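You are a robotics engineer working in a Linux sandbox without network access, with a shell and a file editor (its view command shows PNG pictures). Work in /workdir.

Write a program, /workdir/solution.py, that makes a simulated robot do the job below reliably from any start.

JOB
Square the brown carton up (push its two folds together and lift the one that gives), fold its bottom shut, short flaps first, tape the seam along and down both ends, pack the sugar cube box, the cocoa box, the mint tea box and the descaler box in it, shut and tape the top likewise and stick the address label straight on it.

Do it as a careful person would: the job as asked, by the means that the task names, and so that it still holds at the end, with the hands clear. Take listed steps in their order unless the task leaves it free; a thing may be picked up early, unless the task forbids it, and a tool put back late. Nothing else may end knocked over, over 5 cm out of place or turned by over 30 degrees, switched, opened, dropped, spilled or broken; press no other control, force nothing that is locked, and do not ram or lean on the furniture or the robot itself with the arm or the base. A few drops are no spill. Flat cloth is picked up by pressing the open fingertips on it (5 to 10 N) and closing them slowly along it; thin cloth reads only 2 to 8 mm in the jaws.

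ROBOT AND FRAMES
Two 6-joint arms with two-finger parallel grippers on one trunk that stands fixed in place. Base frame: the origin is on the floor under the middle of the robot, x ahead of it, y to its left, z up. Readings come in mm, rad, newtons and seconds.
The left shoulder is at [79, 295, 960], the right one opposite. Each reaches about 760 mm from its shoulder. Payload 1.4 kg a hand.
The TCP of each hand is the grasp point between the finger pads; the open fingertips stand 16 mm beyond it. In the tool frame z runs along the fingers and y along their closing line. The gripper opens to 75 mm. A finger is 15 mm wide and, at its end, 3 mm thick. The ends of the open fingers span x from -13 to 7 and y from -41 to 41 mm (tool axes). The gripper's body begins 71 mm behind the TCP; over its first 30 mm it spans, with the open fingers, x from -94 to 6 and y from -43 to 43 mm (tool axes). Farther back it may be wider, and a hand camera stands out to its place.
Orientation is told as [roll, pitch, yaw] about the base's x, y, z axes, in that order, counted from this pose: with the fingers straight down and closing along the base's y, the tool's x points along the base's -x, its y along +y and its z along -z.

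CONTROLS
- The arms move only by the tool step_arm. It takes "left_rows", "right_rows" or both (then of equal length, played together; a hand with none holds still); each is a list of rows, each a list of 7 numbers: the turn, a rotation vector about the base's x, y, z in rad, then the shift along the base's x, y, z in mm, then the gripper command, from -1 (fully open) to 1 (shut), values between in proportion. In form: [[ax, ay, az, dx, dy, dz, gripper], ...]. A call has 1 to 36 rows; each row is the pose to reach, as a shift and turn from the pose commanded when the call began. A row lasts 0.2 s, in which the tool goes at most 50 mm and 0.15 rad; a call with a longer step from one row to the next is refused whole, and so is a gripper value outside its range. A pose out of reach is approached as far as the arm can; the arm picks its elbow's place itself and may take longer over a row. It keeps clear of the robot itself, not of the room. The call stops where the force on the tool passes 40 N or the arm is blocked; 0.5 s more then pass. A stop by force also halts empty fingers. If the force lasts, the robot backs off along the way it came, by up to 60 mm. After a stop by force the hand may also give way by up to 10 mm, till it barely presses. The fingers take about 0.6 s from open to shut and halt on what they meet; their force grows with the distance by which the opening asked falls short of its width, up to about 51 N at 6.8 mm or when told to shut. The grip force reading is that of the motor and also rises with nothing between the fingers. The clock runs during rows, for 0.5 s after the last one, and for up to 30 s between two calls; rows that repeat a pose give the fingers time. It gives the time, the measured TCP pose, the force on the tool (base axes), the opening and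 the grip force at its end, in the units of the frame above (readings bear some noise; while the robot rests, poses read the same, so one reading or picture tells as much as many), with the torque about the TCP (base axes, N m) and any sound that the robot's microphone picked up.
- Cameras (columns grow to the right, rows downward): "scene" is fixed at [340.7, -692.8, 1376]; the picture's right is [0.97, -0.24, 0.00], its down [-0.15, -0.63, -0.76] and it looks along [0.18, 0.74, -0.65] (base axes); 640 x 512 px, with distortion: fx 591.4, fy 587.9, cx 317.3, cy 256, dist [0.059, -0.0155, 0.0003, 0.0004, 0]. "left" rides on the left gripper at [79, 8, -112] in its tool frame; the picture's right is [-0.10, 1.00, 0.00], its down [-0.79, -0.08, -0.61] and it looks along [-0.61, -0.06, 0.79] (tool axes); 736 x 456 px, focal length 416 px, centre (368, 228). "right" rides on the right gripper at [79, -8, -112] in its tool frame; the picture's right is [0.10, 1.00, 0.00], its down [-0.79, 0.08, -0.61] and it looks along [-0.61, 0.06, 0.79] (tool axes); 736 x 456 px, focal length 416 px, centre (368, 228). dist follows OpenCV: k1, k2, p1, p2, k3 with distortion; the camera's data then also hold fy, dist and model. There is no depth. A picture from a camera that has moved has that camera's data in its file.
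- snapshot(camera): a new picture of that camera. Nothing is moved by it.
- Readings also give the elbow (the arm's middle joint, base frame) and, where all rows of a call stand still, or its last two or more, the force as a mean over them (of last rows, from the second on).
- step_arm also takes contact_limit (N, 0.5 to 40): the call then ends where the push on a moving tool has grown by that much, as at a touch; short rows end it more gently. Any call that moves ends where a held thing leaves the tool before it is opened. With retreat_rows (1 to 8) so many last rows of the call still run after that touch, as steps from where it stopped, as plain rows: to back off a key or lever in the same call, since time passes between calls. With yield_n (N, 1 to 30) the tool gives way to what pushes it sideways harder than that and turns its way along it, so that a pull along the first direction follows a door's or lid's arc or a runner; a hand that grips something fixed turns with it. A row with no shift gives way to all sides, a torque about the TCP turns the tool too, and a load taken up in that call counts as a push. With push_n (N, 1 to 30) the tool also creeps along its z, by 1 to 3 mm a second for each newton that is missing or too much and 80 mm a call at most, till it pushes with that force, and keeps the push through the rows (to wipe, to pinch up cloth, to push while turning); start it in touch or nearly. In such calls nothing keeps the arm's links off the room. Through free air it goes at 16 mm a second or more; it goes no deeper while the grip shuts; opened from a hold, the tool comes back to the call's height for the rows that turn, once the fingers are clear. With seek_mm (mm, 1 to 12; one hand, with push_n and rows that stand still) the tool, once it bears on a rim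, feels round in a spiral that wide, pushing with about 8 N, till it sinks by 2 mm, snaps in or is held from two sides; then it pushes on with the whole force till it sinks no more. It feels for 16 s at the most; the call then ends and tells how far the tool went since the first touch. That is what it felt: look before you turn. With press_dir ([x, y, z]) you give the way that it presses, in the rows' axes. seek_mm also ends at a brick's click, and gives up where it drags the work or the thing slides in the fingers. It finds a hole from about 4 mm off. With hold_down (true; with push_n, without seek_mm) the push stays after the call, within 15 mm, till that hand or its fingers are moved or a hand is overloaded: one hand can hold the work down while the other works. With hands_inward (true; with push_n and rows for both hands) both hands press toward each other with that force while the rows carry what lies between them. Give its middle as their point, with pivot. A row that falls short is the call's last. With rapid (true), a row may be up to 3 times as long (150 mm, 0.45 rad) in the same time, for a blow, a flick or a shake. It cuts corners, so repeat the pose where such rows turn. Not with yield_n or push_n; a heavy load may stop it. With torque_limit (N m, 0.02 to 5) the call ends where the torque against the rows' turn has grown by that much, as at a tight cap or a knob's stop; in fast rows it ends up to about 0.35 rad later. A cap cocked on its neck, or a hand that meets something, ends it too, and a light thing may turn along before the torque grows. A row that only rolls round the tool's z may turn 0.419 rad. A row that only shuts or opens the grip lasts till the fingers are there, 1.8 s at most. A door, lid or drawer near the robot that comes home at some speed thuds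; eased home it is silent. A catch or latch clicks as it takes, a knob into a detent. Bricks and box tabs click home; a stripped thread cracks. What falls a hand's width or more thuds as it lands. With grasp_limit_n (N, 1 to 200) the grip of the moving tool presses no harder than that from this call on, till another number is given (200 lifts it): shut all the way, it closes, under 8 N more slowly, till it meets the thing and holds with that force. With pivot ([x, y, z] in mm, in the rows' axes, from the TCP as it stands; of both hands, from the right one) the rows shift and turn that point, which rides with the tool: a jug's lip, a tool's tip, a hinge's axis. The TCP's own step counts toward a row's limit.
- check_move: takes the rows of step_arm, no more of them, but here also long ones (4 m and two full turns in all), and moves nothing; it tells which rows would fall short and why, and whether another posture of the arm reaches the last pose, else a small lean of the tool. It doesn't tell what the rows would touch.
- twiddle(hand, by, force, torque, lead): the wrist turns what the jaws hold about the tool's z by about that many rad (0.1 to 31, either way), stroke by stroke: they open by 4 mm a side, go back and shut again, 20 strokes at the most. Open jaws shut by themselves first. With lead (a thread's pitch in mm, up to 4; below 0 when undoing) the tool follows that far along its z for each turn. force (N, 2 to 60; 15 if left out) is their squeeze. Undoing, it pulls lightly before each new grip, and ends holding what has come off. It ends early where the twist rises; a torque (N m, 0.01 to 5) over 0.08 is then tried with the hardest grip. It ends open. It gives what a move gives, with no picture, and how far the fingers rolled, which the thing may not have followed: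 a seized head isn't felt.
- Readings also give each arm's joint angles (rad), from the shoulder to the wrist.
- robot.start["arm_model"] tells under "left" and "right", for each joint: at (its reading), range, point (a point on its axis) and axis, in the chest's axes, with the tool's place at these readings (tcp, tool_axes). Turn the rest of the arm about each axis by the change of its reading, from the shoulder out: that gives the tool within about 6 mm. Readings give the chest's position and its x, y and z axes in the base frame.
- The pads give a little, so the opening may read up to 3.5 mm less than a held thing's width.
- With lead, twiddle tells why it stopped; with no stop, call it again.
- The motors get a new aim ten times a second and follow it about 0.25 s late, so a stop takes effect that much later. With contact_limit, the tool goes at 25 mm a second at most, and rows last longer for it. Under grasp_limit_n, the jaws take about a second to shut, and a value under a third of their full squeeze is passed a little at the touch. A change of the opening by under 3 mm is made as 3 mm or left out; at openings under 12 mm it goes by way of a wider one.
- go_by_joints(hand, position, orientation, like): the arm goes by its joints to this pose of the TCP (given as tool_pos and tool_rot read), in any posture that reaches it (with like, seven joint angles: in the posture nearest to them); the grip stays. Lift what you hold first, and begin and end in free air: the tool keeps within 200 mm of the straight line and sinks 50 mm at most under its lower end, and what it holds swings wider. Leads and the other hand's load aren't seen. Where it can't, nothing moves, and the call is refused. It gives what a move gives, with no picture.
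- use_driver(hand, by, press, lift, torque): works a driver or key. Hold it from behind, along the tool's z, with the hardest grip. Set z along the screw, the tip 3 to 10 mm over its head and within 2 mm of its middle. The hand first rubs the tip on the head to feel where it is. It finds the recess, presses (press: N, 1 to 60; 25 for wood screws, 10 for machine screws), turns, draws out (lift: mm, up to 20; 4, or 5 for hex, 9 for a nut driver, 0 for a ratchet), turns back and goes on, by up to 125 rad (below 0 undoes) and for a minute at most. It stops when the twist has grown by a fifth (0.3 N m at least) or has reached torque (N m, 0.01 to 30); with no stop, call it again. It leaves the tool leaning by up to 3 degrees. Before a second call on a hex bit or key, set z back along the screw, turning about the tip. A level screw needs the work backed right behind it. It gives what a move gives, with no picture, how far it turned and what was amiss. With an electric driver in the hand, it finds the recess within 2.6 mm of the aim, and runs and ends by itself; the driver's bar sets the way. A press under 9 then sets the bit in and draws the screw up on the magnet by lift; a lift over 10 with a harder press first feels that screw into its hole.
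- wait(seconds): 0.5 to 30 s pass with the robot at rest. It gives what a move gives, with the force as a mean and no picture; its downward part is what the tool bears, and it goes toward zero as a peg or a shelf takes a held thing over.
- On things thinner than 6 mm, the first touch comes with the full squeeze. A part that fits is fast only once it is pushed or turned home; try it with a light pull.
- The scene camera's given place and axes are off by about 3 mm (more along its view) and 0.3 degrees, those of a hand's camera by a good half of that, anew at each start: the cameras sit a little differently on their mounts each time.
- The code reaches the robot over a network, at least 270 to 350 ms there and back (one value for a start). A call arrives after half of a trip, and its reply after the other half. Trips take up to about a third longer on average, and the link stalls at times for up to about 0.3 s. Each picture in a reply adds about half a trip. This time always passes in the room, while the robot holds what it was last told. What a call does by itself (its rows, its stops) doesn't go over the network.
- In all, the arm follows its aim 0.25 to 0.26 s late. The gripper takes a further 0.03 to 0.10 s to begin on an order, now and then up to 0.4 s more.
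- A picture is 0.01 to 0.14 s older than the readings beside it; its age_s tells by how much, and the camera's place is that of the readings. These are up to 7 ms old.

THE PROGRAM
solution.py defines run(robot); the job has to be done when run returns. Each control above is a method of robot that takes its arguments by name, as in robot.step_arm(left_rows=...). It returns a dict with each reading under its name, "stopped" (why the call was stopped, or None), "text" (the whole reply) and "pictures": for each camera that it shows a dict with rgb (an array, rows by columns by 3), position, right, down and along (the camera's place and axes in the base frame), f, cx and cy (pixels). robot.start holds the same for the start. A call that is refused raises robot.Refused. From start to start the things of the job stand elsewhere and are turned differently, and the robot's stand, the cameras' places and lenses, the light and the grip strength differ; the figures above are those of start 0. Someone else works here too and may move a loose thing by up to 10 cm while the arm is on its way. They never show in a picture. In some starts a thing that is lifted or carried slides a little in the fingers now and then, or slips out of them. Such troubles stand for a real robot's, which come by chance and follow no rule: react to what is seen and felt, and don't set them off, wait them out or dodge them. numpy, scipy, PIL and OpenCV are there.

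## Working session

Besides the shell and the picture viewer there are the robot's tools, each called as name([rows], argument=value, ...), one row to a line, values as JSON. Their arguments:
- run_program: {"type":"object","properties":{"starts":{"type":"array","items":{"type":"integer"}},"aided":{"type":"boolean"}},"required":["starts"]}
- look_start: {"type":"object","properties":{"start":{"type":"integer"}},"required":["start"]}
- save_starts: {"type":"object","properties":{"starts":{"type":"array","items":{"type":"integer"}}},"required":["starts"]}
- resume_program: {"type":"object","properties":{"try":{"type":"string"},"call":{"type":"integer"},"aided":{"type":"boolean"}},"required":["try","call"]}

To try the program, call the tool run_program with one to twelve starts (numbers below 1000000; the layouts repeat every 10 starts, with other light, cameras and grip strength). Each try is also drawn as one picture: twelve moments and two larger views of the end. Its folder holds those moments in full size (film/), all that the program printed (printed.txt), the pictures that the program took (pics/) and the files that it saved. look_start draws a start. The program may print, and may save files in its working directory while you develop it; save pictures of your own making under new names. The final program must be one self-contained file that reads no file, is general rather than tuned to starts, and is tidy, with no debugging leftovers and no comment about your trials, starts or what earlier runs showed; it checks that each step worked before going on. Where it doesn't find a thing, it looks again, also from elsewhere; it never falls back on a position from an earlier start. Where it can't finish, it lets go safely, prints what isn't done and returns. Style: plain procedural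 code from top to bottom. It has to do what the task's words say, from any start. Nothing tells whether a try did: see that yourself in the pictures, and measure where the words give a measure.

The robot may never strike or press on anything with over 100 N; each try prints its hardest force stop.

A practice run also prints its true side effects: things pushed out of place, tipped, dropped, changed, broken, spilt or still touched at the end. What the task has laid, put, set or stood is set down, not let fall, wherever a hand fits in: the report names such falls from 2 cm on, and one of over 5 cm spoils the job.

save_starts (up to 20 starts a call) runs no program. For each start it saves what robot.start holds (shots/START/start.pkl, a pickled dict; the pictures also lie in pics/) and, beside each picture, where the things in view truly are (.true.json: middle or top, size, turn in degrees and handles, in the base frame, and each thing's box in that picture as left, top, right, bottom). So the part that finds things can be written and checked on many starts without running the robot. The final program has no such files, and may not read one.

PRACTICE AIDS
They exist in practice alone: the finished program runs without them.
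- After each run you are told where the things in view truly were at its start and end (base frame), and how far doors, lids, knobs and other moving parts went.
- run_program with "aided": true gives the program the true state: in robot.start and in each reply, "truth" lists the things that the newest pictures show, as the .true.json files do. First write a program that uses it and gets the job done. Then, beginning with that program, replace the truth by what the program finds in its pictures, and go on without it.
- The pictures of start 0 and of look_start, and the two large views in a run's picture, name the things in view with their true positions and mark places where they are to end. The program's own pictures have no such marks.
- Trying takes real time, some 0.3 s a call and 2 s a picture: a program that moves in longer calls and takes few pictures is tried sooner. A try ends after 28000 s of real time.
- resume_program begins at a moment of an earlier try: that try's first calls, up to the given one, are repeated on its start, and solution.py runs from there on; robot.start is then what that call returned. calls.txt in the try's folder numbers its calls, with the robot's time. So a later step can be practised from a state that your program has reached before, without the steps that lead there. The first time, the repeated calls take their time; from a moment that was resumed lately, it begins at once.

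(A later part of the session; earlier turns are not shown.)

```bash
cd /workdir && sed -n 1,420p steps.py
```

```text
#### Choosing places and postures
def best(options,ratings):
    """The first of the options whose ratings all reach 1, or else the one whose worst rating is highest."""
    top,choice=-np.inf,None
    for option in options:
        worst=1.; DEV.k=0
        for rating in ratings(option):
            DEV.k+=1
            if rating<worst: DEV.w=DEV.k
            worst=min(worst,rating)
            if worst<top+0.04: break
        else: top,choice=worst,option; DEV.at=vars(DEV).get('w')
        if top>0.95: break
    log('  best of rated %.2f'%top,'@%s'%DEV.at,ratings.__qualname__)
    return choice
def surroundings(*spared):
    """Points of all the things but the carton."""
    return cloud([part for name in G.things if name not in spared for part in solids(name)],15)
def reachable(h,*poses):
    margin=room(h,*poses); return margin/0.12 if margin>0.02 else margin-9
def fitness(h,w,poses,points):
    """Ratings of how far a hand in these poses is within reach, and how far from the points and the table."""
    for M in poses:
        yield reachable(h,M); yield min(hand_gaps(M,w,points).min(),hand_height(M,w)+4)/12
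def spaced(slabs,points,gap=15): return(slab_gap(points,[s])/gap for s in slabs)
def places(x,y,z,headings):
    """Frames for the carton's middle round a place, the nearest first; the headings of its length are in degrees."""
    grid=product(range(-75,76,15),range(-90,91,15),range(len(headings)))
    for dx,dy,k in sorted(grid,key=lambda at: np.hypot(at[0],at[1])+12*at[2]):
        if x+dx>G.table_front+60: yield pose([x+dx,y+dy,z],Rz(rad(headings[k]-90)))
def ways(stages):
    """Each hand's list of poses, from stages that each give the poses of both."""
    stages=list(stages); return {h:[stage[h] for stage in stages] for h in SIDE}
def expect(*states):
    """Note what may become of the carton in this step."""
    G.outcomes=list(states)
def hold(h,name,grasp,balls):
    """Note that a hand has a thing, with this pose in the thing's frame."""
    G.held[h]=SimpleNamespace(name=name,grasp=grasp,source=G.things.pop(name)); G.load[h]=np.c_[ap(inv(grasp),balls[:,:3]),balls[:,3]]; G.sought=None
def release(h):
    G.held[h]=None; G.load[h]=np.zeros((0,4)); G.weight[h]=(0,None)
def lay(h,place):
    """Set down on the table what a hand holds."""
    name=G.held[h].name; P=place@G.held[h].grasp
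    travel(**{h:shift(P,EZ*45)}); move(12,**{h:shift(P,EZ*20)}); settle(h); move(5,**{h:shift(P,EZ*3)})
    release(h); G.things[name]=place; move(4,hold=2,**{h:P}); grip(h,min(75,width(h)+28),grasp_limit_n=200); move(15,**{h:toward(h,P,EZ*70)})
def review(*states):
    """Get the hands out of the way and see what has become of the carton."""
    before,G.carton=G.carton,states[0]; park(); G.carton=before; see_carton(*states)

#### Squaring the carton up
def pin_pose(C,y,z): return tip(ap(C,[30,y,z]),facing(azimuth(C[:3,1])-0.3,0.85,-PI/2))
def bend_pose(C,skew,lean,force=0.):
    """The right hand on the raised fold or, once that is upright, on the wall under it."""
    low=np.clip((PI/2-skew)/0.3,0,1); along=np.array([np.cos(skew),0,np.sin(skew)]); normal=np.cross(EY,along)
    place=[105,-15,CARD]+(along*150+[6,0,-20])*low+(along*128+normal*6)*(1-low)
    return press('right',tip(ap(C,place),Rz(azimuth(C[:3,1]))@Rx(0.1)@Ry(-lean)@DOWN),C[:3,:3]@normal*-force)
def square_place():
    """Where the carton can be opened, bent over and picked up, as a frame of its front wall."""
    points=surroundings()
    def ratings(M):
        C=M@pose([0,0,0],Rz(-PI/2))
        yield from fitness('left',0,[pin_pose(C,*at) for at in((-165,55),(-135,14),(-112,3))],points); yield reachable('left',press('left',pin_pose(C,-112,3),-EZ*9))
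        yield from fitness('right',0,[shift(bend_pose(C,rad(31),0.4),C[:3,0]*15)],points)
        for skew in(31,90,138): yield from spaced(panels(carton(C,rad(skew),np.zeros(8))),points)
        for h in SIDE: yield from fitness(h,36,[clamp_pose(h,shift(M,EZ*78),0,GRAB[False],20)],points)
    return best(places(495,-35,TABLE,[90,82,98]),ratings)@pose([0,0,0],Rz(-PI/2))
# The edge of the shut fingertips that meets a fold of the flat carton.
LEADING={h:np.array([-3,-3.3*SIDE[h],16]) for h in SIDE}
def fold_pose(h,C,u,z,tilt,lean,inward=0.,down=0.):
    """A hand with that edge at (u, z) in the frame of the front wall."""
    M=tip(ap(C,[u,0,z]),C[:3,:3]@Rz(PI/2)@Rx(-SIDE[h]*tilt)@Ry(-lean)@DOWN,LEADING[h])
    return press(h,M,C[:3,0]*inward*SIDE[h]-EZ*down,LEADING[h])
def fold_lean(h,points,*stages):
    """How far a hand best leans its fingers in these poses at a fold, and how well that will do."""
    def ratings(lean):
        for *at,force in stages:
            yield reachable(h,fold_pose(h,*at,lean,force))/1.2; yield (hand_gaps(fold_pose(h,*at,lean),0,points).min()+4)/10
    lean=best(np.arange(0,0.8,0.05),ratings); return lean,min(ratings(lean))
def take_folds(goal,force,*last):
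    """Set the fingertips against both folds of the flat carton, which is to go to a goal where the right hand has these last poses.

    The carton opens best where the left hand meets the lower layer of card and the right hand the upper one.
    Returns a function for the poses of both hands on that way, and the height of the right hand's tip.
    """
    points=surroundings(); C=G.carton.frame
    def leans(C,goal):
        yield fold_lean('left',points,(C,-113,90,.3,0),(C,-112,2,.3,0),(C,-105,2,.3,force),(goal,-107,2,.35,12),(goal,-135,60,.4,0))
        yield fold_lean('right',points,(C,263,90,0,0),(C,262,2,0,0),(C,254,35,0,0),(C,255,9,0,force)); yield fold_lean('right',points,*[(goal,*at) for at in last])
    offset=best([pose(EY*y) for y in(0,-12,12,-24,24,-34,34)],lambda offset: (rating for _,rating in leans(C@offset,goal@offset)))
    C,goal=C@offset,goal@offset; left,early,late=(lean for lean,_ in leans(C,goal))
    def beside(gap,low,high): return {'left':fold_pose('left',C,-105-gap,low,.3,left),'right':fold_pose('right',C,255+gap,high,0,early)}
    def found(h): return ap(inv(C)@here(h),LEADING[h])[2]
    travel({'left':0,'right':0},**beside(8,90,90)); confirm_carton(); move(15,**beside(8,14,14)); settle('left','right')
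    # Both hands feel for the table; the right one then stays a little above it.
    move(4,hold=1,**beside(7,10*left-16,10*early-12)); low,high=found('left'),found('right')+(4,6,2.5)[G.tries%3]; log('  table',low,high,left,early)
    move(4,left=fold_pose('left',C,-112,low,.3,left,0,3),right=fold_pose('right',C,262,high,0,early)); settle('right',within=1)
    def both(gone,u,z,inward,down=0.,weight=3.):
        frame=blend(C,goal,gone)
        return {'left':fold_pose('left',frame,-105,low,.3+.1*gone,left,inward+2*(gone>0),weight),'right':fold_pose('right',frame,u,z,0,early+(late-early)*gone,inward,down)}
    move(6,hold=1,**both(0,255,high,5)); check_folds(344); return both,high
def check_folds(least):
    """The distance between the fingertips, which tells whether they still have the folds between them."""
    span=norm(ap(here('left'),TIP)-ap(here('right'),TIP)); log('  folds',span); require(span>least,'the fingers missed the folds'); return span
def leave_folds(goal):
    out=goal[:3,0]*15
    move(15,left=[toward('left',G.aim['left'],d) for d in(EZ*3-out,EZ*100-out*1.6)],right=[toward('right',G.aim['right'],out+EZ*z) for z in(5,90)])
def skid(M,N):
    """Slide the flat carton between the fingertips."""
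    goal=placed(N).frame; both,high=take_folds(goal,6,(255,9,0,6),(268,90,0,0))
    move(8,0.04,1,**ways(both(t,255,high,4,0,2) for t in np.linspace(0.1,1,10))); move(8,**both(1,255,high,0,0,0)); leave_folds(goal)
def open_folds():
    """Push the two folds together, lift the one that gives, and take the opening carton to its place."""
    if G.carton.skew>rad(22): return
    goal=square_place(); points=surroundings(); force=21+1.5*G.tries; G.carton=flat(G.carton.frame)
    def pushable(M,clear=True):
        C=placed(M).frame
        for h,u,z,tilt in(('left',-105,2,.3),('right',255,9,0)):
            lean,rating=fold_lean(h,points,(C,u-8*SIDE[h],90,tilt,0),(C,u,z,tilt,20))
            yield 7-6*flex(h,fold_pose(h,C,u,z,tilt,lean),C[:3,0]*20,LEADING[h])[1] if rating>-9 else 0
            if clear: yield rating; yield from spaced(panels(placed(M)),points,8)
    # The arms push hardest across their own length.
    if min(pushable(middle(),False))<0.6: slide(best(places(*middle()[:3,3],[90,82,74]),pushable))
    expect(*[carton(frame,rad(31),np.zeros(8)) for frame in(goal,G.carton.frame)]); both,high=take_folds(goal,20,(115,145,0,5),(200,150,0,0))
    def lifted(lift,force): return both(0,255-lift**2/500,high+lift,force,force*lift/360)
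    def opened(skew,force,gone,under):
        at=np.array([107+150*np.cos(rad(skew)),1+150*np.sin(rad(skew))-under]); return both(gone,*at,*force*unit(at+[105,0]),0)
    move(12,hold=1,**lifted(0,force)); span=check_folds(328); move(5,hold=1,**lifted(42,force)); check_folds(322)
    move(10,**ways([opened(25,10,0,4),opened(35,7,0,5)]))
    if check_folds(315)>span+4:
        move(8,**ways(lifted(*at) for at in((42,6),(0,5),(0,0)))); leave_folds(G.carton.frame); raise Trouble('the carton stayed flat')
    for stage in((45,6,.3,6),(55,6,1,7),(70,5,1,10),(84,5,1,14)): move(10,**opened(*stage))
    move(12,**ways(opened(skew,force,1,under) for skew,force,under in((65,2,10),(50,1,8),(38,0,6),(32,0,3)))); leave_folds(goal)
    review(*G.outcomes,G.carton,flat(goal)); require(G.carton.skew>rad(22),'the carton has fallen flat again')
def overbend():
    """Pin the carton by a flap and hold it bent well past square, so that it springs back to square."""
    open_folds(); C,skew=G.carton.frame,G.carton.skew
    if skew>rad(83): return
    expect(carton(C,PI/2,np.zeros(8))); skews=np.linspace(skew,rad(142 if skew<rad(60) else 148),10)
    lean=best(np.arange(0.1,0.9,0.05),lambda lean: (reachable('right',bend_pose(C,a,lean)) for a in skews))
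    first=shift(bend_pose(C,skew,lean),C[:3,0]*15); pins=[pin_pose(C,*at) for at in((-165,55),(-135,14),(-112,8),(-112,3))]
    travel({'left':0,'right':0},left=pins[0],right=shift(first,EZ*60)); confirm_carton()
    move(12,left=pins[1],right=first); settle('left'); move(6,left=pins[2:]); move(12,hold=2,left=press('left',pins[3],-EZ*9))
    way=[bend_pose(C,a,lean,min(4,(a-skew)*5)) for a in skews]
    move(10,hold=1,right=way[:5]); move(10,hold=2,right=way[5:]); wait(20)
    back=[bend_pose(C,a,lean) for a in np.linspace(skews[-1],rad(70),7)]
    move(12,right=back+[shift(back[-1],C[:3,0]*20+EZ*60)]); move(12,left=pins[2::-1])
    review(*G.outcomes,G.carton); require(abs(G.carton.skew-PI/2)<rad(8) or G.carton.skew>PI/2,'the carton is not square')

#### Moving the carton
def shove_point(h): return np.array([0,SIDE[h]*108,8 if middle()[2,3]>TABLE+65 else 28])
def shove_pose(h,M,posture,force=0.,off=0.):
    normal=M[:3,1]*SIDE[h]; R=facing(azimuth(-normal)+posture[0],posture[1])
    return press(h,touch(ap(M,shove_point(h))+normal*off,normal,R),-normal*force)
def shove_postures(h,M,N):
    """Heading and tilt with which a hand presses on an end wall of the carton, at M and at N. Its fingertips only grip aslant."""
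    points=surroundings(); walls=ap(inv(middle()),cloud(panels(G.carton),10)); walls=walls[norm(walls-shove_point(h),axis=1)>30]
    def ratings(A,posture):
        yield (abs(posture[0])-0.5)/0.2
        yield from fitness(h,0,[shove_pose(h,A,posture,off=off) for off in(25,0)],points); yield reachable(h,shove_pose(h,A,posture,7))
        yield hand_gaps(inv(A)@shove_pose(h,A,posture),0,walls).min()/6
    options=[np.array(posture) for posture in product(np.outer([1,-1],np.arange(0.6,1.3,0.1)).ravel()*SIDE[h],np.arange(0.45,1.2,0.12))]
    def liking(posture): return abs(posture[0])/2-posture[1]-np.sign(posture[0])*SIDE[h]
    last=best(sorted(options,key=liking),lambda posture: ratings(N,posture))
    def on_the_way(first): return(rating for t in(0,0.25,0.5,0.75) for rating in ratings(blend(M,N,t),first*(1-t)+last*t))
    return best(sorted(options,key=liking),on_the_way),last
def shove(M,N):
    """Slide the carton between the two hands."""
    ends={h:shove_postures(h,M,N) for h in SIDE}
    def both(*stages): return {h:[shove_pose(h,blend(M,N,t),ends[h][0]*(1-t)+ends[h][1]*t,*how) for t,*how in stages] for h in SIDE}
    travel({'left':0,'right':0},**{h:way[0] for h,way in both((0,0,25)).items()}); confirm_carton()
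    move(12,**both((0,0,8))); settle('left','right'); move(5,hold=1,**both((0,),(0,7)))
    move(8,hold=1,**both(*[(t,7) for t in np.linspace(0.1,1,10)])); move(8,**both((1,),(1,0,25)))
def drag(M,N):
    """Slide the open carton by its near long flap."""
    def at(A,R,back=0.): return A@pose([-76.6,0,100],R)@pose([0,0,-back])
    postures=[facing(heading,tilt) for tilt in(0.1,0.3,-0.2,0.5,-0.4) for heading in(PI/2,-PI/2)]
    R=best(postures,lambda R: (reachable('right',at(A,R,back)) for A in(M,N) for back in(0,70)))
    park('left'); travel({'right':50},right=at(M,R,70)); confirm_carton()
    move(12,right=at(M,R,50)); settle('right'); move(10,right=at(M,R)); settle('right'); pinch_card('right')
    pull=unit(N[:3,3]-M[:3,3]+1e-6)*(3.2-0.65*len(set(BOXES)&set(G.things)))
    move(6,0.04,1,right=[press('right',at(blend(M,N,t),R),pull) for t in np.linspace(0.1,1,10)]); move(6,hold=1,right=at(N,R))
    grip('right',30); move(12,right=at(N,R,70))
def slide(N):
    """Slide the carton to a place."""
    for within in(1,1.3,1.6):
        M=middle(); N=shift(N,EZ*(M[2,3]-N[2,3]))
        if alike(M,N,12*within,0.09*within): return
        expect(placed(blend(M,N,0.5)),placed(N))
        if G.carton.skew<rad(22): log('  skid',M[:2,3],N[:2,3],np.degrees([azimuth(M[:3,1]),azimuth(N[:3,1])])); skid(M,N)
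        elif M[2,3]<TABLE+65 and abs(G.carton.flaps[upper_flaps(G.carton)[0]])<0.25: drag(M,N)
        else: shove(M,N)
        review(placed(N))
    require(alike(middle(),N,25,0.17),'the carton does not slide to its place')
def station(options,ratings):
    """Slide the carton to the best of these places, unless it will do where it is."""
    present=min(ratings(middle()))
    if present>0.7: return
    place=best(options,ratings)
    if min(ratings(place))>present+0.15: slide(place)
# Where the hands clamp the end walls: to turn the carton on to its flaps, and to lay it down again.
GRAB={False:(-22,46),True:(-62,15)}
def clamp_pose(h,M,turned,grab,out=0.,force=0.):
    """An open hand flat on an end wall of the carton, which has been turned over by so much."""
    s=SIDE[h]; angle=rad(100); lean=np.arcsin(min(np.sin(rad(24)),0.215/-np.cos(angle+turned)))
    R=M[:3,:3]@Ry(angle-PI)@Rx(-s*(PI/2-lean))@Rz(s*PI/2)@DOWN
    return press(h,tip(ap(M,[grab[0],s*(108+out),grab[1]]),R,NAIL),-M[:3,1]*s*force)
def tumble_way(M,N):
    """The carton's frames and turns as it is lifted at M, turned a quarter away from the robot, and set down at N."""
    way=[]
    for t in np.linspace(0,1,21):
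        A=blend(M,N@pose([0,0,0],Ry(PI/2)),t); A[2,3]=TABLE+24+(M[2,3]-TABLE)*np.cos(t*PI/2)+(N[2,3]-TABLE)*np.sin(t*PI/2); way.append((A,t*PI/2))
< truncated lines 214-234 >
...re(lying(G.carton)==to_lie,'the carton has not turned over')
def stand_pose(M,N,t,back=0.):
    """The left hand on the upper long flap of the carton, on its way from lying at M to standing at N."""
    A=blend(M,N@pose([0,0,0],Ry(PI/2)),t); A[2,3]=TABLE+53.7*np.sin(t*PI/2)+78.2*np.cos(t*PI/2)
    return A@pose([-114,-20,76.6],facing(-0.58,PI/2,-PI/2))@pose([0,0,-back])
def stand_fitness(M,N,points):
    yield from fitness('left',36,(stand_pose(M,N,*at) for at in((0,60),(0,),(1,55),(1,),(.25,),(.5,),(.75,))),points)
    yield from spaced([*panels(placed(M)),*panels(placed(N@pose([0,0,0],Ry(PI/2))))],points)
def stand_up():
    """Pull the lying carton up by a flap on to its taped bottom."""
    if not lying(G.carton): return
    points=surroundings(); goal=best(*pack_places(placed(shift(middle(),-EZ*24.5)@pose([0,0,0],Ry(PI/2)))))
    slide(best(places(500,-50,828,[118,124,112]),lambda M: stand_fitness(M,pose([*goal[:2,3],803.7],M[:3,:3]),points))); M=middle()
    halfway=[pose([*place[:2,3],803.7],blend(goal,M,t)[:3,:3]) for place in(goal,*places(440,-50,0,[90])) for t in(0,0.5,1)]
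    N=best(halfway[:120],lambda N: stand_fitness(M,N,points)); expect(placed(N@pose([0,0,0],Ry(PI/2))))
    travel({'left':36},left=stand_pose(M,N,0,60)); confirm_carton()
    move(12,left=stand_pose(M,N,0,45)); settle('left'); move(10,left=stand_pose(M,N,0)); settle('left'); pinch_card('left')
    move(10,0.06,1,left=[press('left',stand_pose(M,N,t),EZ*0.6*(1-t)) for t in np.linspace(0,1,13)])
    move(5,hold=1,left=press('left',G.aim['left'],-EZ*0.5)); grip('left',24); move(12,left=stand_pose(M,N,1,55))
    review(*G.outcomes,G.carton); require(not lying(G.carton),'the carton has not stood up')
def pinch_card(h):
    grip(h,0); require(1<width(h)<6,'the fingers did not get the flap')

#### Folding the flaps
def short_flap_pose(h,M,R,angle,force=0.,off=0.,radius=60,face=1):
    """A shut hand on the outer (face 1) or inner (-1) face of an upper short flap that stands at this angle."""
    s=SIDE[h]; along=np.array([0,-s*np.sin(angle),np.cos(angle)]); normal=M[:3,:3]@[0,s*np.cos(angle),np.sin(angle)]*face
    return press(h,touch(ap(M,[0,s*106.6,47]+along*radius)+normal*(1.6+off),normal,M[:3,:3]@R),-normal*force)
def splay_pose(h,M,lean,out,force=0.,off=0.,radius=64):
    R=facing(-PI/2,lean) if h=='left' else Rx(np.interp(out,[0,1,2],[-0.12,0,0.3]))@facing(0,lean)
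    return short_flap_pose(h,M,R,-out,force,off,radius,-1)
# How far each short flap is bent outward; it springs back to six tenths of that.
SPLAY={'left':rad(120),'right':rad(88)}
def splay_fitness(h,M,lean,points): return fitness(h,0,(splay_pose(h,M,lean,*at) for at in((0,0,16,100),(0.5,3),(1.2,4),(SPLAY[h],4.5))),points)
def splay():
    """Bend the short top flaps outward, out of the way of the hand that packs."""
    flaps=upper_flaps(G.carton)[2:]; rest=-0.6*np.array(list(SPLAY.values()))
    if all(G.carton.flaps[flaps]<rest+0.3): return
    station(*pack_places(G.carton)); M=middle(); points=surroundings()
    lean={h:best(np.arange(0.25,0.9,0.05),lambda lean: splay_fitness(h,M,lean,points)) for h in SIDE}
    start=dict(zip(SIDE,np.clip(-G.carton.flaps[flaps],0,1))); expect(folded(flaps,rest))
    def both(*stages): return {h:[splay_pose(h,M,lean[h],max(start[h],part*SPLAY[h]),*how) for part,*how in stages] for h in SIDE}
    travel({'left':0,'right':0},**{h:way[0] for h,way in both((0,0,16,100)).items()}); confirm_carton(); settle('left','right')
    move(10,**both((0,0,14),(0,0,4))); outs={h:np.clip(rad(range(0,121,10)),start[h],SPLAY[h]) for h in SIDE}
    move(10,hold=1,**{h:[splay_pose(h,M,lean[h],out,np.interp(out,[0,0.5,2.1],[0,3.2,4.8])) for out in outs[h]] for h in SIDE}); wait(5)
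    move(10,**both((0.83,2.8),(0.71,1.2),(0.58,),(0.5,0,25)))
    review(*G.outcomes); require(all(G.carton.flaps[flaps]<rest+0.35),'a short flap still stands up')
def fold_postures(h,M,keys):
    """Heading and tilt of a hand at each of these angles of its short flap, clear of the long flaps."""
    points=surroundings(); long=cloud(panels(G.carton)[4+upper_flaps(G.carton)[:2]],8); chosen=[]
    options=[np.array(posture) for posture in product(np.arange(0,2.35,0.1),np.arange(0.15,1.1,0.1))]
    for angle in keys[::-1]:
        usual=[1.3,np.interp(angle,[-1.5,0,1.2,2.3,2.65],[0.9,1.05,0.8,0.75,0.3])]; later=chosen[0] if chosen else(angle,np.array(usual))
        def ratings(posture):
            for t in(0,0.5):
                between=posture*(1-t)+later[1]*t if chosen else posture; a=angle*(1-t)+later[0]*t; R=facing(-SIDE[h]*between[0],between[1])
                P=short_flap_pose(h,M,R,a,0,0,102 if a==keys[0] else 60); yield from fitness(h,0,[P],points)
                yield reachable(h,short_flap_pose(h,M,R,a,5*(a>=0))); yield hand_gaps(P,0,long).min()/9
        chosen.insert(0,(angle,best(sorted(options,key=lambda posture: norm(posture-usual)+norm(posture-later[1])/2),ratings)))
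    log('  postures',h,[p for _,p in chosen])
    return np.array([posture for _,posture in chosen]).T
def fold_short(farthest):
    """Press both short flaps in past level and hold them there, so that they stay down."""
    M=middle(); flaps=upper_flaps(G.carton)[2:]; splayed=dict(zip(SIDE,np.maximum(-G.carton.flaps[flaps],0))); rest=farthest*0.62
    keys={h:[-splayed[h]-0.33,0,0.7,1.4,farthest] for h in SIDE}; postures={h:fold_postures(h,M,keys[h]) for h in SIDE}; expect(folded(flaps,rest))
    def at(h,angle,*how):
        heading,tilt=(np.interp(angle,keys[h],values) for values in postures[h])
        return short_flap_pose(h,M,facing(-SIDE[h]*heading,tilt),angle,*how)
    travel({'left':0,'right':0},**{h:at(h,keys[h][0],0,0,102) for h in SIDE}); confirm_carton(); settle('left','right')
    move(10,**{h:[at(h,keys[h][0]*(1-t),2*t*splayed[h],0,max(80-66*t,58-3*G.tries)) for t in np.linspace(0,1,7)] for h in SIDE})
    move(10,**{h:[at(h,rad(a),min(4,a/10+3*splayed[h])) for a in range(0,61,10)] for h in SIDE})
    move(10,hold=2,**{h:[at(h,a,0.5+a*2+splayed[h],0,np.interp(a,[1.2,2,2.3,2.6],[60,55,55,60])) for a in np.linspace(rad(70),farthest,9)] for h in SIDE}); wait(30)
    log('  short',[ap(inv(M)@here(h),TIP) for h in SIDE])
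    move(10,**{h:[at(h,*stage) for stage in((farthest-0.26,3.5,0,55),(farthest-0.52,2,0,55),(rest,0,0,55),(rest,0,15,50))] for h in SIDE})
    move(12,**{h:toward(h,G.aim[h],EZ*70+M[:3,1]*SIDE[h]*20) for h in SIDE})
    review(*G.outcomes); require(G.carton.flaps[flaps].min()>rad(55),'a short flap has not stayed down')
def roll_pose(M,side,angle,back=0.,force=0.):
    """The left hand on the end of the far (side 1) or near (-1) long flap."""
    P=M@pose([side*(76.6-52*np.sin(angle)),94,50.5+52*np.cos(angle)],Ry(-side*angle)@facing(-PI/2,rad(72)))
    return press('left',P@pose([0,0,-back]),-EZ*force)
def keep_pose(M,z,force=0.): return press('right',tip(ap(M,[-24,0,z]),M[:3,:3]@facing(0,0.4),NAIL),-EZ*force)
def fold_long(side):
    """Roll a long flap down over the short ones; it springs back to about halfway."""
    flaps=upper_flaps(G.carton); flap=flaps[(side+1)//2]
    if G.carton.flaps[flap]>rad(30): return
    place_for_taping(); M=middle(); start=G.carton.flaps[flap]
    expect(folded(flap,rad(43))); springy=side>0 and G.carton.flaps[flaps[2:]].min()<rad(88)
    travel({'left':40},left=roll_pose(M,side,start,50))
    if springy: travel({'right':75},right=keep_pose(M,90))
    confirm_carton()
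    if springy: move(10,right=keep_pose(M,70)); settle('right'); move(6,hold=1,right=[keep_pose(M,48),keep_pose(M,36,2)])
    move(12,left=roll_pose(M,side,start,36)); settle('left'); move(10,left=roll_pose(M,side,start)); settle('left'); pinch_card('left')
    move(8,0.07,2,left=[roll_pose(M,side,a,0,3) for a in np.linspace(start+0.05,rad(78),9)]); wait(3)
    move(8,0.06,1,left=[roll_pose(M,side,rad(a),0,force) for a,force in((66,1.5),(56,0.7),(47,0))])
    grip('left',16); move(10,left=[roll_pose(M,side,rad(47),42),shift(roll_pose(M,side,rad(47),60),EZ*15)])
    if springy: move(12,right=[keep_pose(M,55),shift(keep_pose(M,140),-M[:3,0]*25)])
    review(*G.outcomes); require(G.carton.flaps[flap]>rad(25),'a long flap has not stayed down')

#### Taping
# The hand's pose in the gun's frame: for taping, and turned about for carrying it.
TAPE_GRASP=pose([-190,32.5,-7],DOWN@Rz(PI))
def carry_grasp(tilt=35): return pose([-190-tilt*0.186,32.5,-7],Ry(-rad(tilt))@DOWN)
def take_gun(grasp):
    inspect('tape gun','right',[-165,45,0],330)
    P=G.things['tape gun']@grasp; travel({'right':50},right=shift(P,EZ*70))
    move(15,right=shift(P,EZ*12)); settle('right'); move(5,right=P); settle('right'); grip('right',0)
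    require(17<width('right')<27,'the fingers did not get the handle')
    hold('right','tape gun',grasp,GUN_BALLS); G.weight['right']=(4.5,ap(inv(grasp),[-125,50,0])); move(8,right=shift(P,EZ*40))
def gun_fitness(place,grasps,points): return fitness('right',50,(shift(place@grasp,EZ*z) for grasp in grasps for z in(0,70)),points)
def carry_gun(place):
    """Take the gun to a place, by a grasp that is within reach at both ends."""
    points=surroundings('tape gun'); grasps=[carry_grasp(tilt) for tilt in(35,20,50,5)]+[TAPE_GRASP]
    def ratings(grasp): return(2*rating for A in(G.things['tape gun'],place) for rating in gun_fitness(A,[grasp],points))
    take_gun(best(grasps,ratings)); lay('right',place)
def turn_gun():
    """Lay the gun so that it can be taken for taping."""
    home=G.homes['tape gun']; points=surroundings('tape gun'); others=np.r_[points,cloud(panels(G.carton))]
    if min(gun_fitness(G.things['tape gun'],[TAPE_GRASP],points))>0.5: return
    options=sorted(product(range(0,-101,-20),[-25],rad(range(20,81,6))),key=lambda x: 60*x[2]-x[0])
    def ratings(place):
        yield from gun_fitness(place,(TAPE_GRASP,carry_grasp()),points); yield from spaced(ap(place,GUN_SOLIDS),others,50)
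    carry_gun(best((slid(home,*x,HUB) for x in options),ratings))
def return_gun():
    home=G.homes['tape gun']
    if alike(G.things['tape gun'],home,15,0.1): return
    carry_gun(home); park(); find('tape gun')
    require(alike(G.things['tape gun'],home,25,0.17),'the tape gun is not back in its place')
def gun_pose(M,y,z,lean):
    """The gun with its roller at (y, z) over the carton's seam and its handle leaning toward the left end."""
    x=-EZ*np.cos(lean)-EY*np.sin(lean); up=EZ*np.sin(lean)-EY*np.cos(lean)
    return M@pose([0,y,z],np.c_[x,up,np.cross(x,up)])
def roller_pose(M,grasp,y,z,lean,force=(0,0)): return press('right',gun_pose(M,y,z,lean)@grasp,M[:3,:3]@np.r_[0,force],inv(grasp)[:3,3])
def straddle_pose(M,y,z,force=0.): return press('left',tip(ap(M,[0,y,z]),M[:3,:3]@facing(-PI/2,0.55),NAIL),-EZ*force)
def aside_pose(M): return tip(ap(M,[140,30,100]),facing(-PI/2,1.1))
def steady_pose(M,z,force=0.): return press('left',tip(ap(M,[45,-25,z]),facing(-1.6,1.28)),-EZ*force)
def steady(M):
    """Bear down on the carton: harder while it is empty, and less hard where the arm counts that as being blocked."""
    for force in np.array([1,0.8,0.6])*(12 if M[2,3]>TABLE+100 else 8):
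        try: move(8,hold=1,left=[steady_pose(M,58),steady_pose(M,58,force)]); return
        except Trouble: continue
def gun_gap(P,guns):
    """Least distance from the left arm, with its hand at P, to the gun in any of these poses."""
    if room('left',P)<0: return -99.
    arm=links('left',angles('left',P)); centres=np.concatenate([ap(gun,GUN_BALLS[:,:3]) for gun in guns])
    return (cdist(arm[:,:3],centres)-arm[:,3:]-np.tile(GUN_BALLS[:,3],len(guns))).min()
GUN_LEAN=rad(57)
def place_for_taping():
    """Bring the carton to where the long flaps can be rolled down and the seam taped."""
    points=surroundings(); others=surroundings('tape gun'); on_flaps=middle()[2,3]>TABLE+100
    def ratings(M):
        yield reachable('right',roller_pose(M,TAPE_GRASP,121,1,GUN_LEAN,(-5,0)))*3
        yield reachable('left',steady_pose(M,58,12)); yield (gun_gap(steady_pose(M,58),[gun_pose(M,y,58,GUN_LEAN) for y in(92,123)])+8)/22
        if on_flaps: yield max(reachable('right',shove_pose('right',M,(-1.2,tilt),7),shove_pose('right',M,(-1.2,tilt),0,25)) for tilt in(0.7,0.9,1.15))
        guns=[gun_pose(M,*at) for at in((-150,16,0),(-119,6,0),(-100,64,0),(92,64,GUN_LEAN),(121,1,GUN_LEAN),(139,1,rad(30)))]
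        yield from fitness('right',22,[P@TAPE_GRASP for P in guns]+[keep_pose(M,90)],others)
        yield from fitness('left',40,[steady_pose(M,52),aside_pose(M),straddle_pose(M,45,118),straddle_pose(M,45,52,13)],points)
        yield from fitness('left',40,(roll_pose(M,side,a,back) for side in(1,-1) for a,back in((0,50),(0,0),(rad(78),0),(rad(47),60))),points)
        yield from spaced(panels(placed(M)),points); yield from spaced([part for P in guns for part in ap(P,GUN_SOLIDS)],others,12)
    station(places(505,-100,middle()[2,3],[140,145,135,150,130]),ratings)
def run_gun():
    """Hold the long flaps down, run the gun up one end, along the seam and down the other end, and cut."""
    M=middle(); grasp=G.held['right'].grasp; axle=ap(inv(grasp),[0,0,0]); push=5; down=8; tail=6
    shut=folded(upper_flaps(G.carton),SHUT); expect(shut)
    def roller(*at): return roller_pose(M,grasp,*at)
    def found(): return ap(inv(M)@here('right'),axle)[1:]
    def round_corner(start,lean):
        """Feel the roller round an edge; start is the angle from upright of the face that it leaves."""
        def normal(a): return np.array([np.sin(a),np.cos(a)])
        place=first=found(); lead=6
        for _ in range(18):
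            sunk=(first-place)@normal(start); log('  corner',place,lead)
            if sunk>20: return
            a=start+np.arccos(np.clip(1-(sunk-1)/17,0,1)); onward=normal(a+PI/2)
            move(8,hold=1,right=roller(*(place+lead*onward),lean,0.5*onward-3.5*normal(min(a+0.3*(sunk>3),start+PI/2))))
            lead=lead+4 if(found()-place)@onward<2.5 else 6; place=found()
        raise Trouble('the roller does not go round an edge')
    travel({'left':68},right=roller(-150,tail+10,0),left=straddle_pose(M,45,118)); confirm_carton()
    move(10,left=straddle_pose(M,45,100)); settle('left')
    for z,force,opening in((88,1,66),(78,4,60),(68,7,52),(60,9,44),(54,11,38),(52,13,34)): move(8,openings={'left':opening},left=straddle_pose(M,45,z,force))
    held=ap(inv(M)@here('left'),NAIL); log('  straddle',held); require(held[2]<60,'the long flaps do not go down')
    see_carton(shut,retreat=False); M=middle()
    move(10,right=roller(-128,tail,0)); settle('right',point=axle); listen()
    move(4,hold=2,right=[roller(-119,tail,0),roller(-119,tail,0,(push,0))]); log('  touch',found())
    move(4,hold=1,right=roller(-119,42,0,(push,0))); round_corner(-PI/2,0); top=found()[1]; sounds=[listen()]
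    move(5,hold=1,right=[roller(y,top,0,(0,-down)) for y in(-80,-10)])
    # The tape now holds the flaps. The left hand makes way, and steadies the carton from behind the gun.
    move(10,left=[straddle_pose(M,45,50,4),straddle_pose(M,45,52),straddle_pose(M,60,85)]); travel({'left':0},left=aside_pose(M))
```

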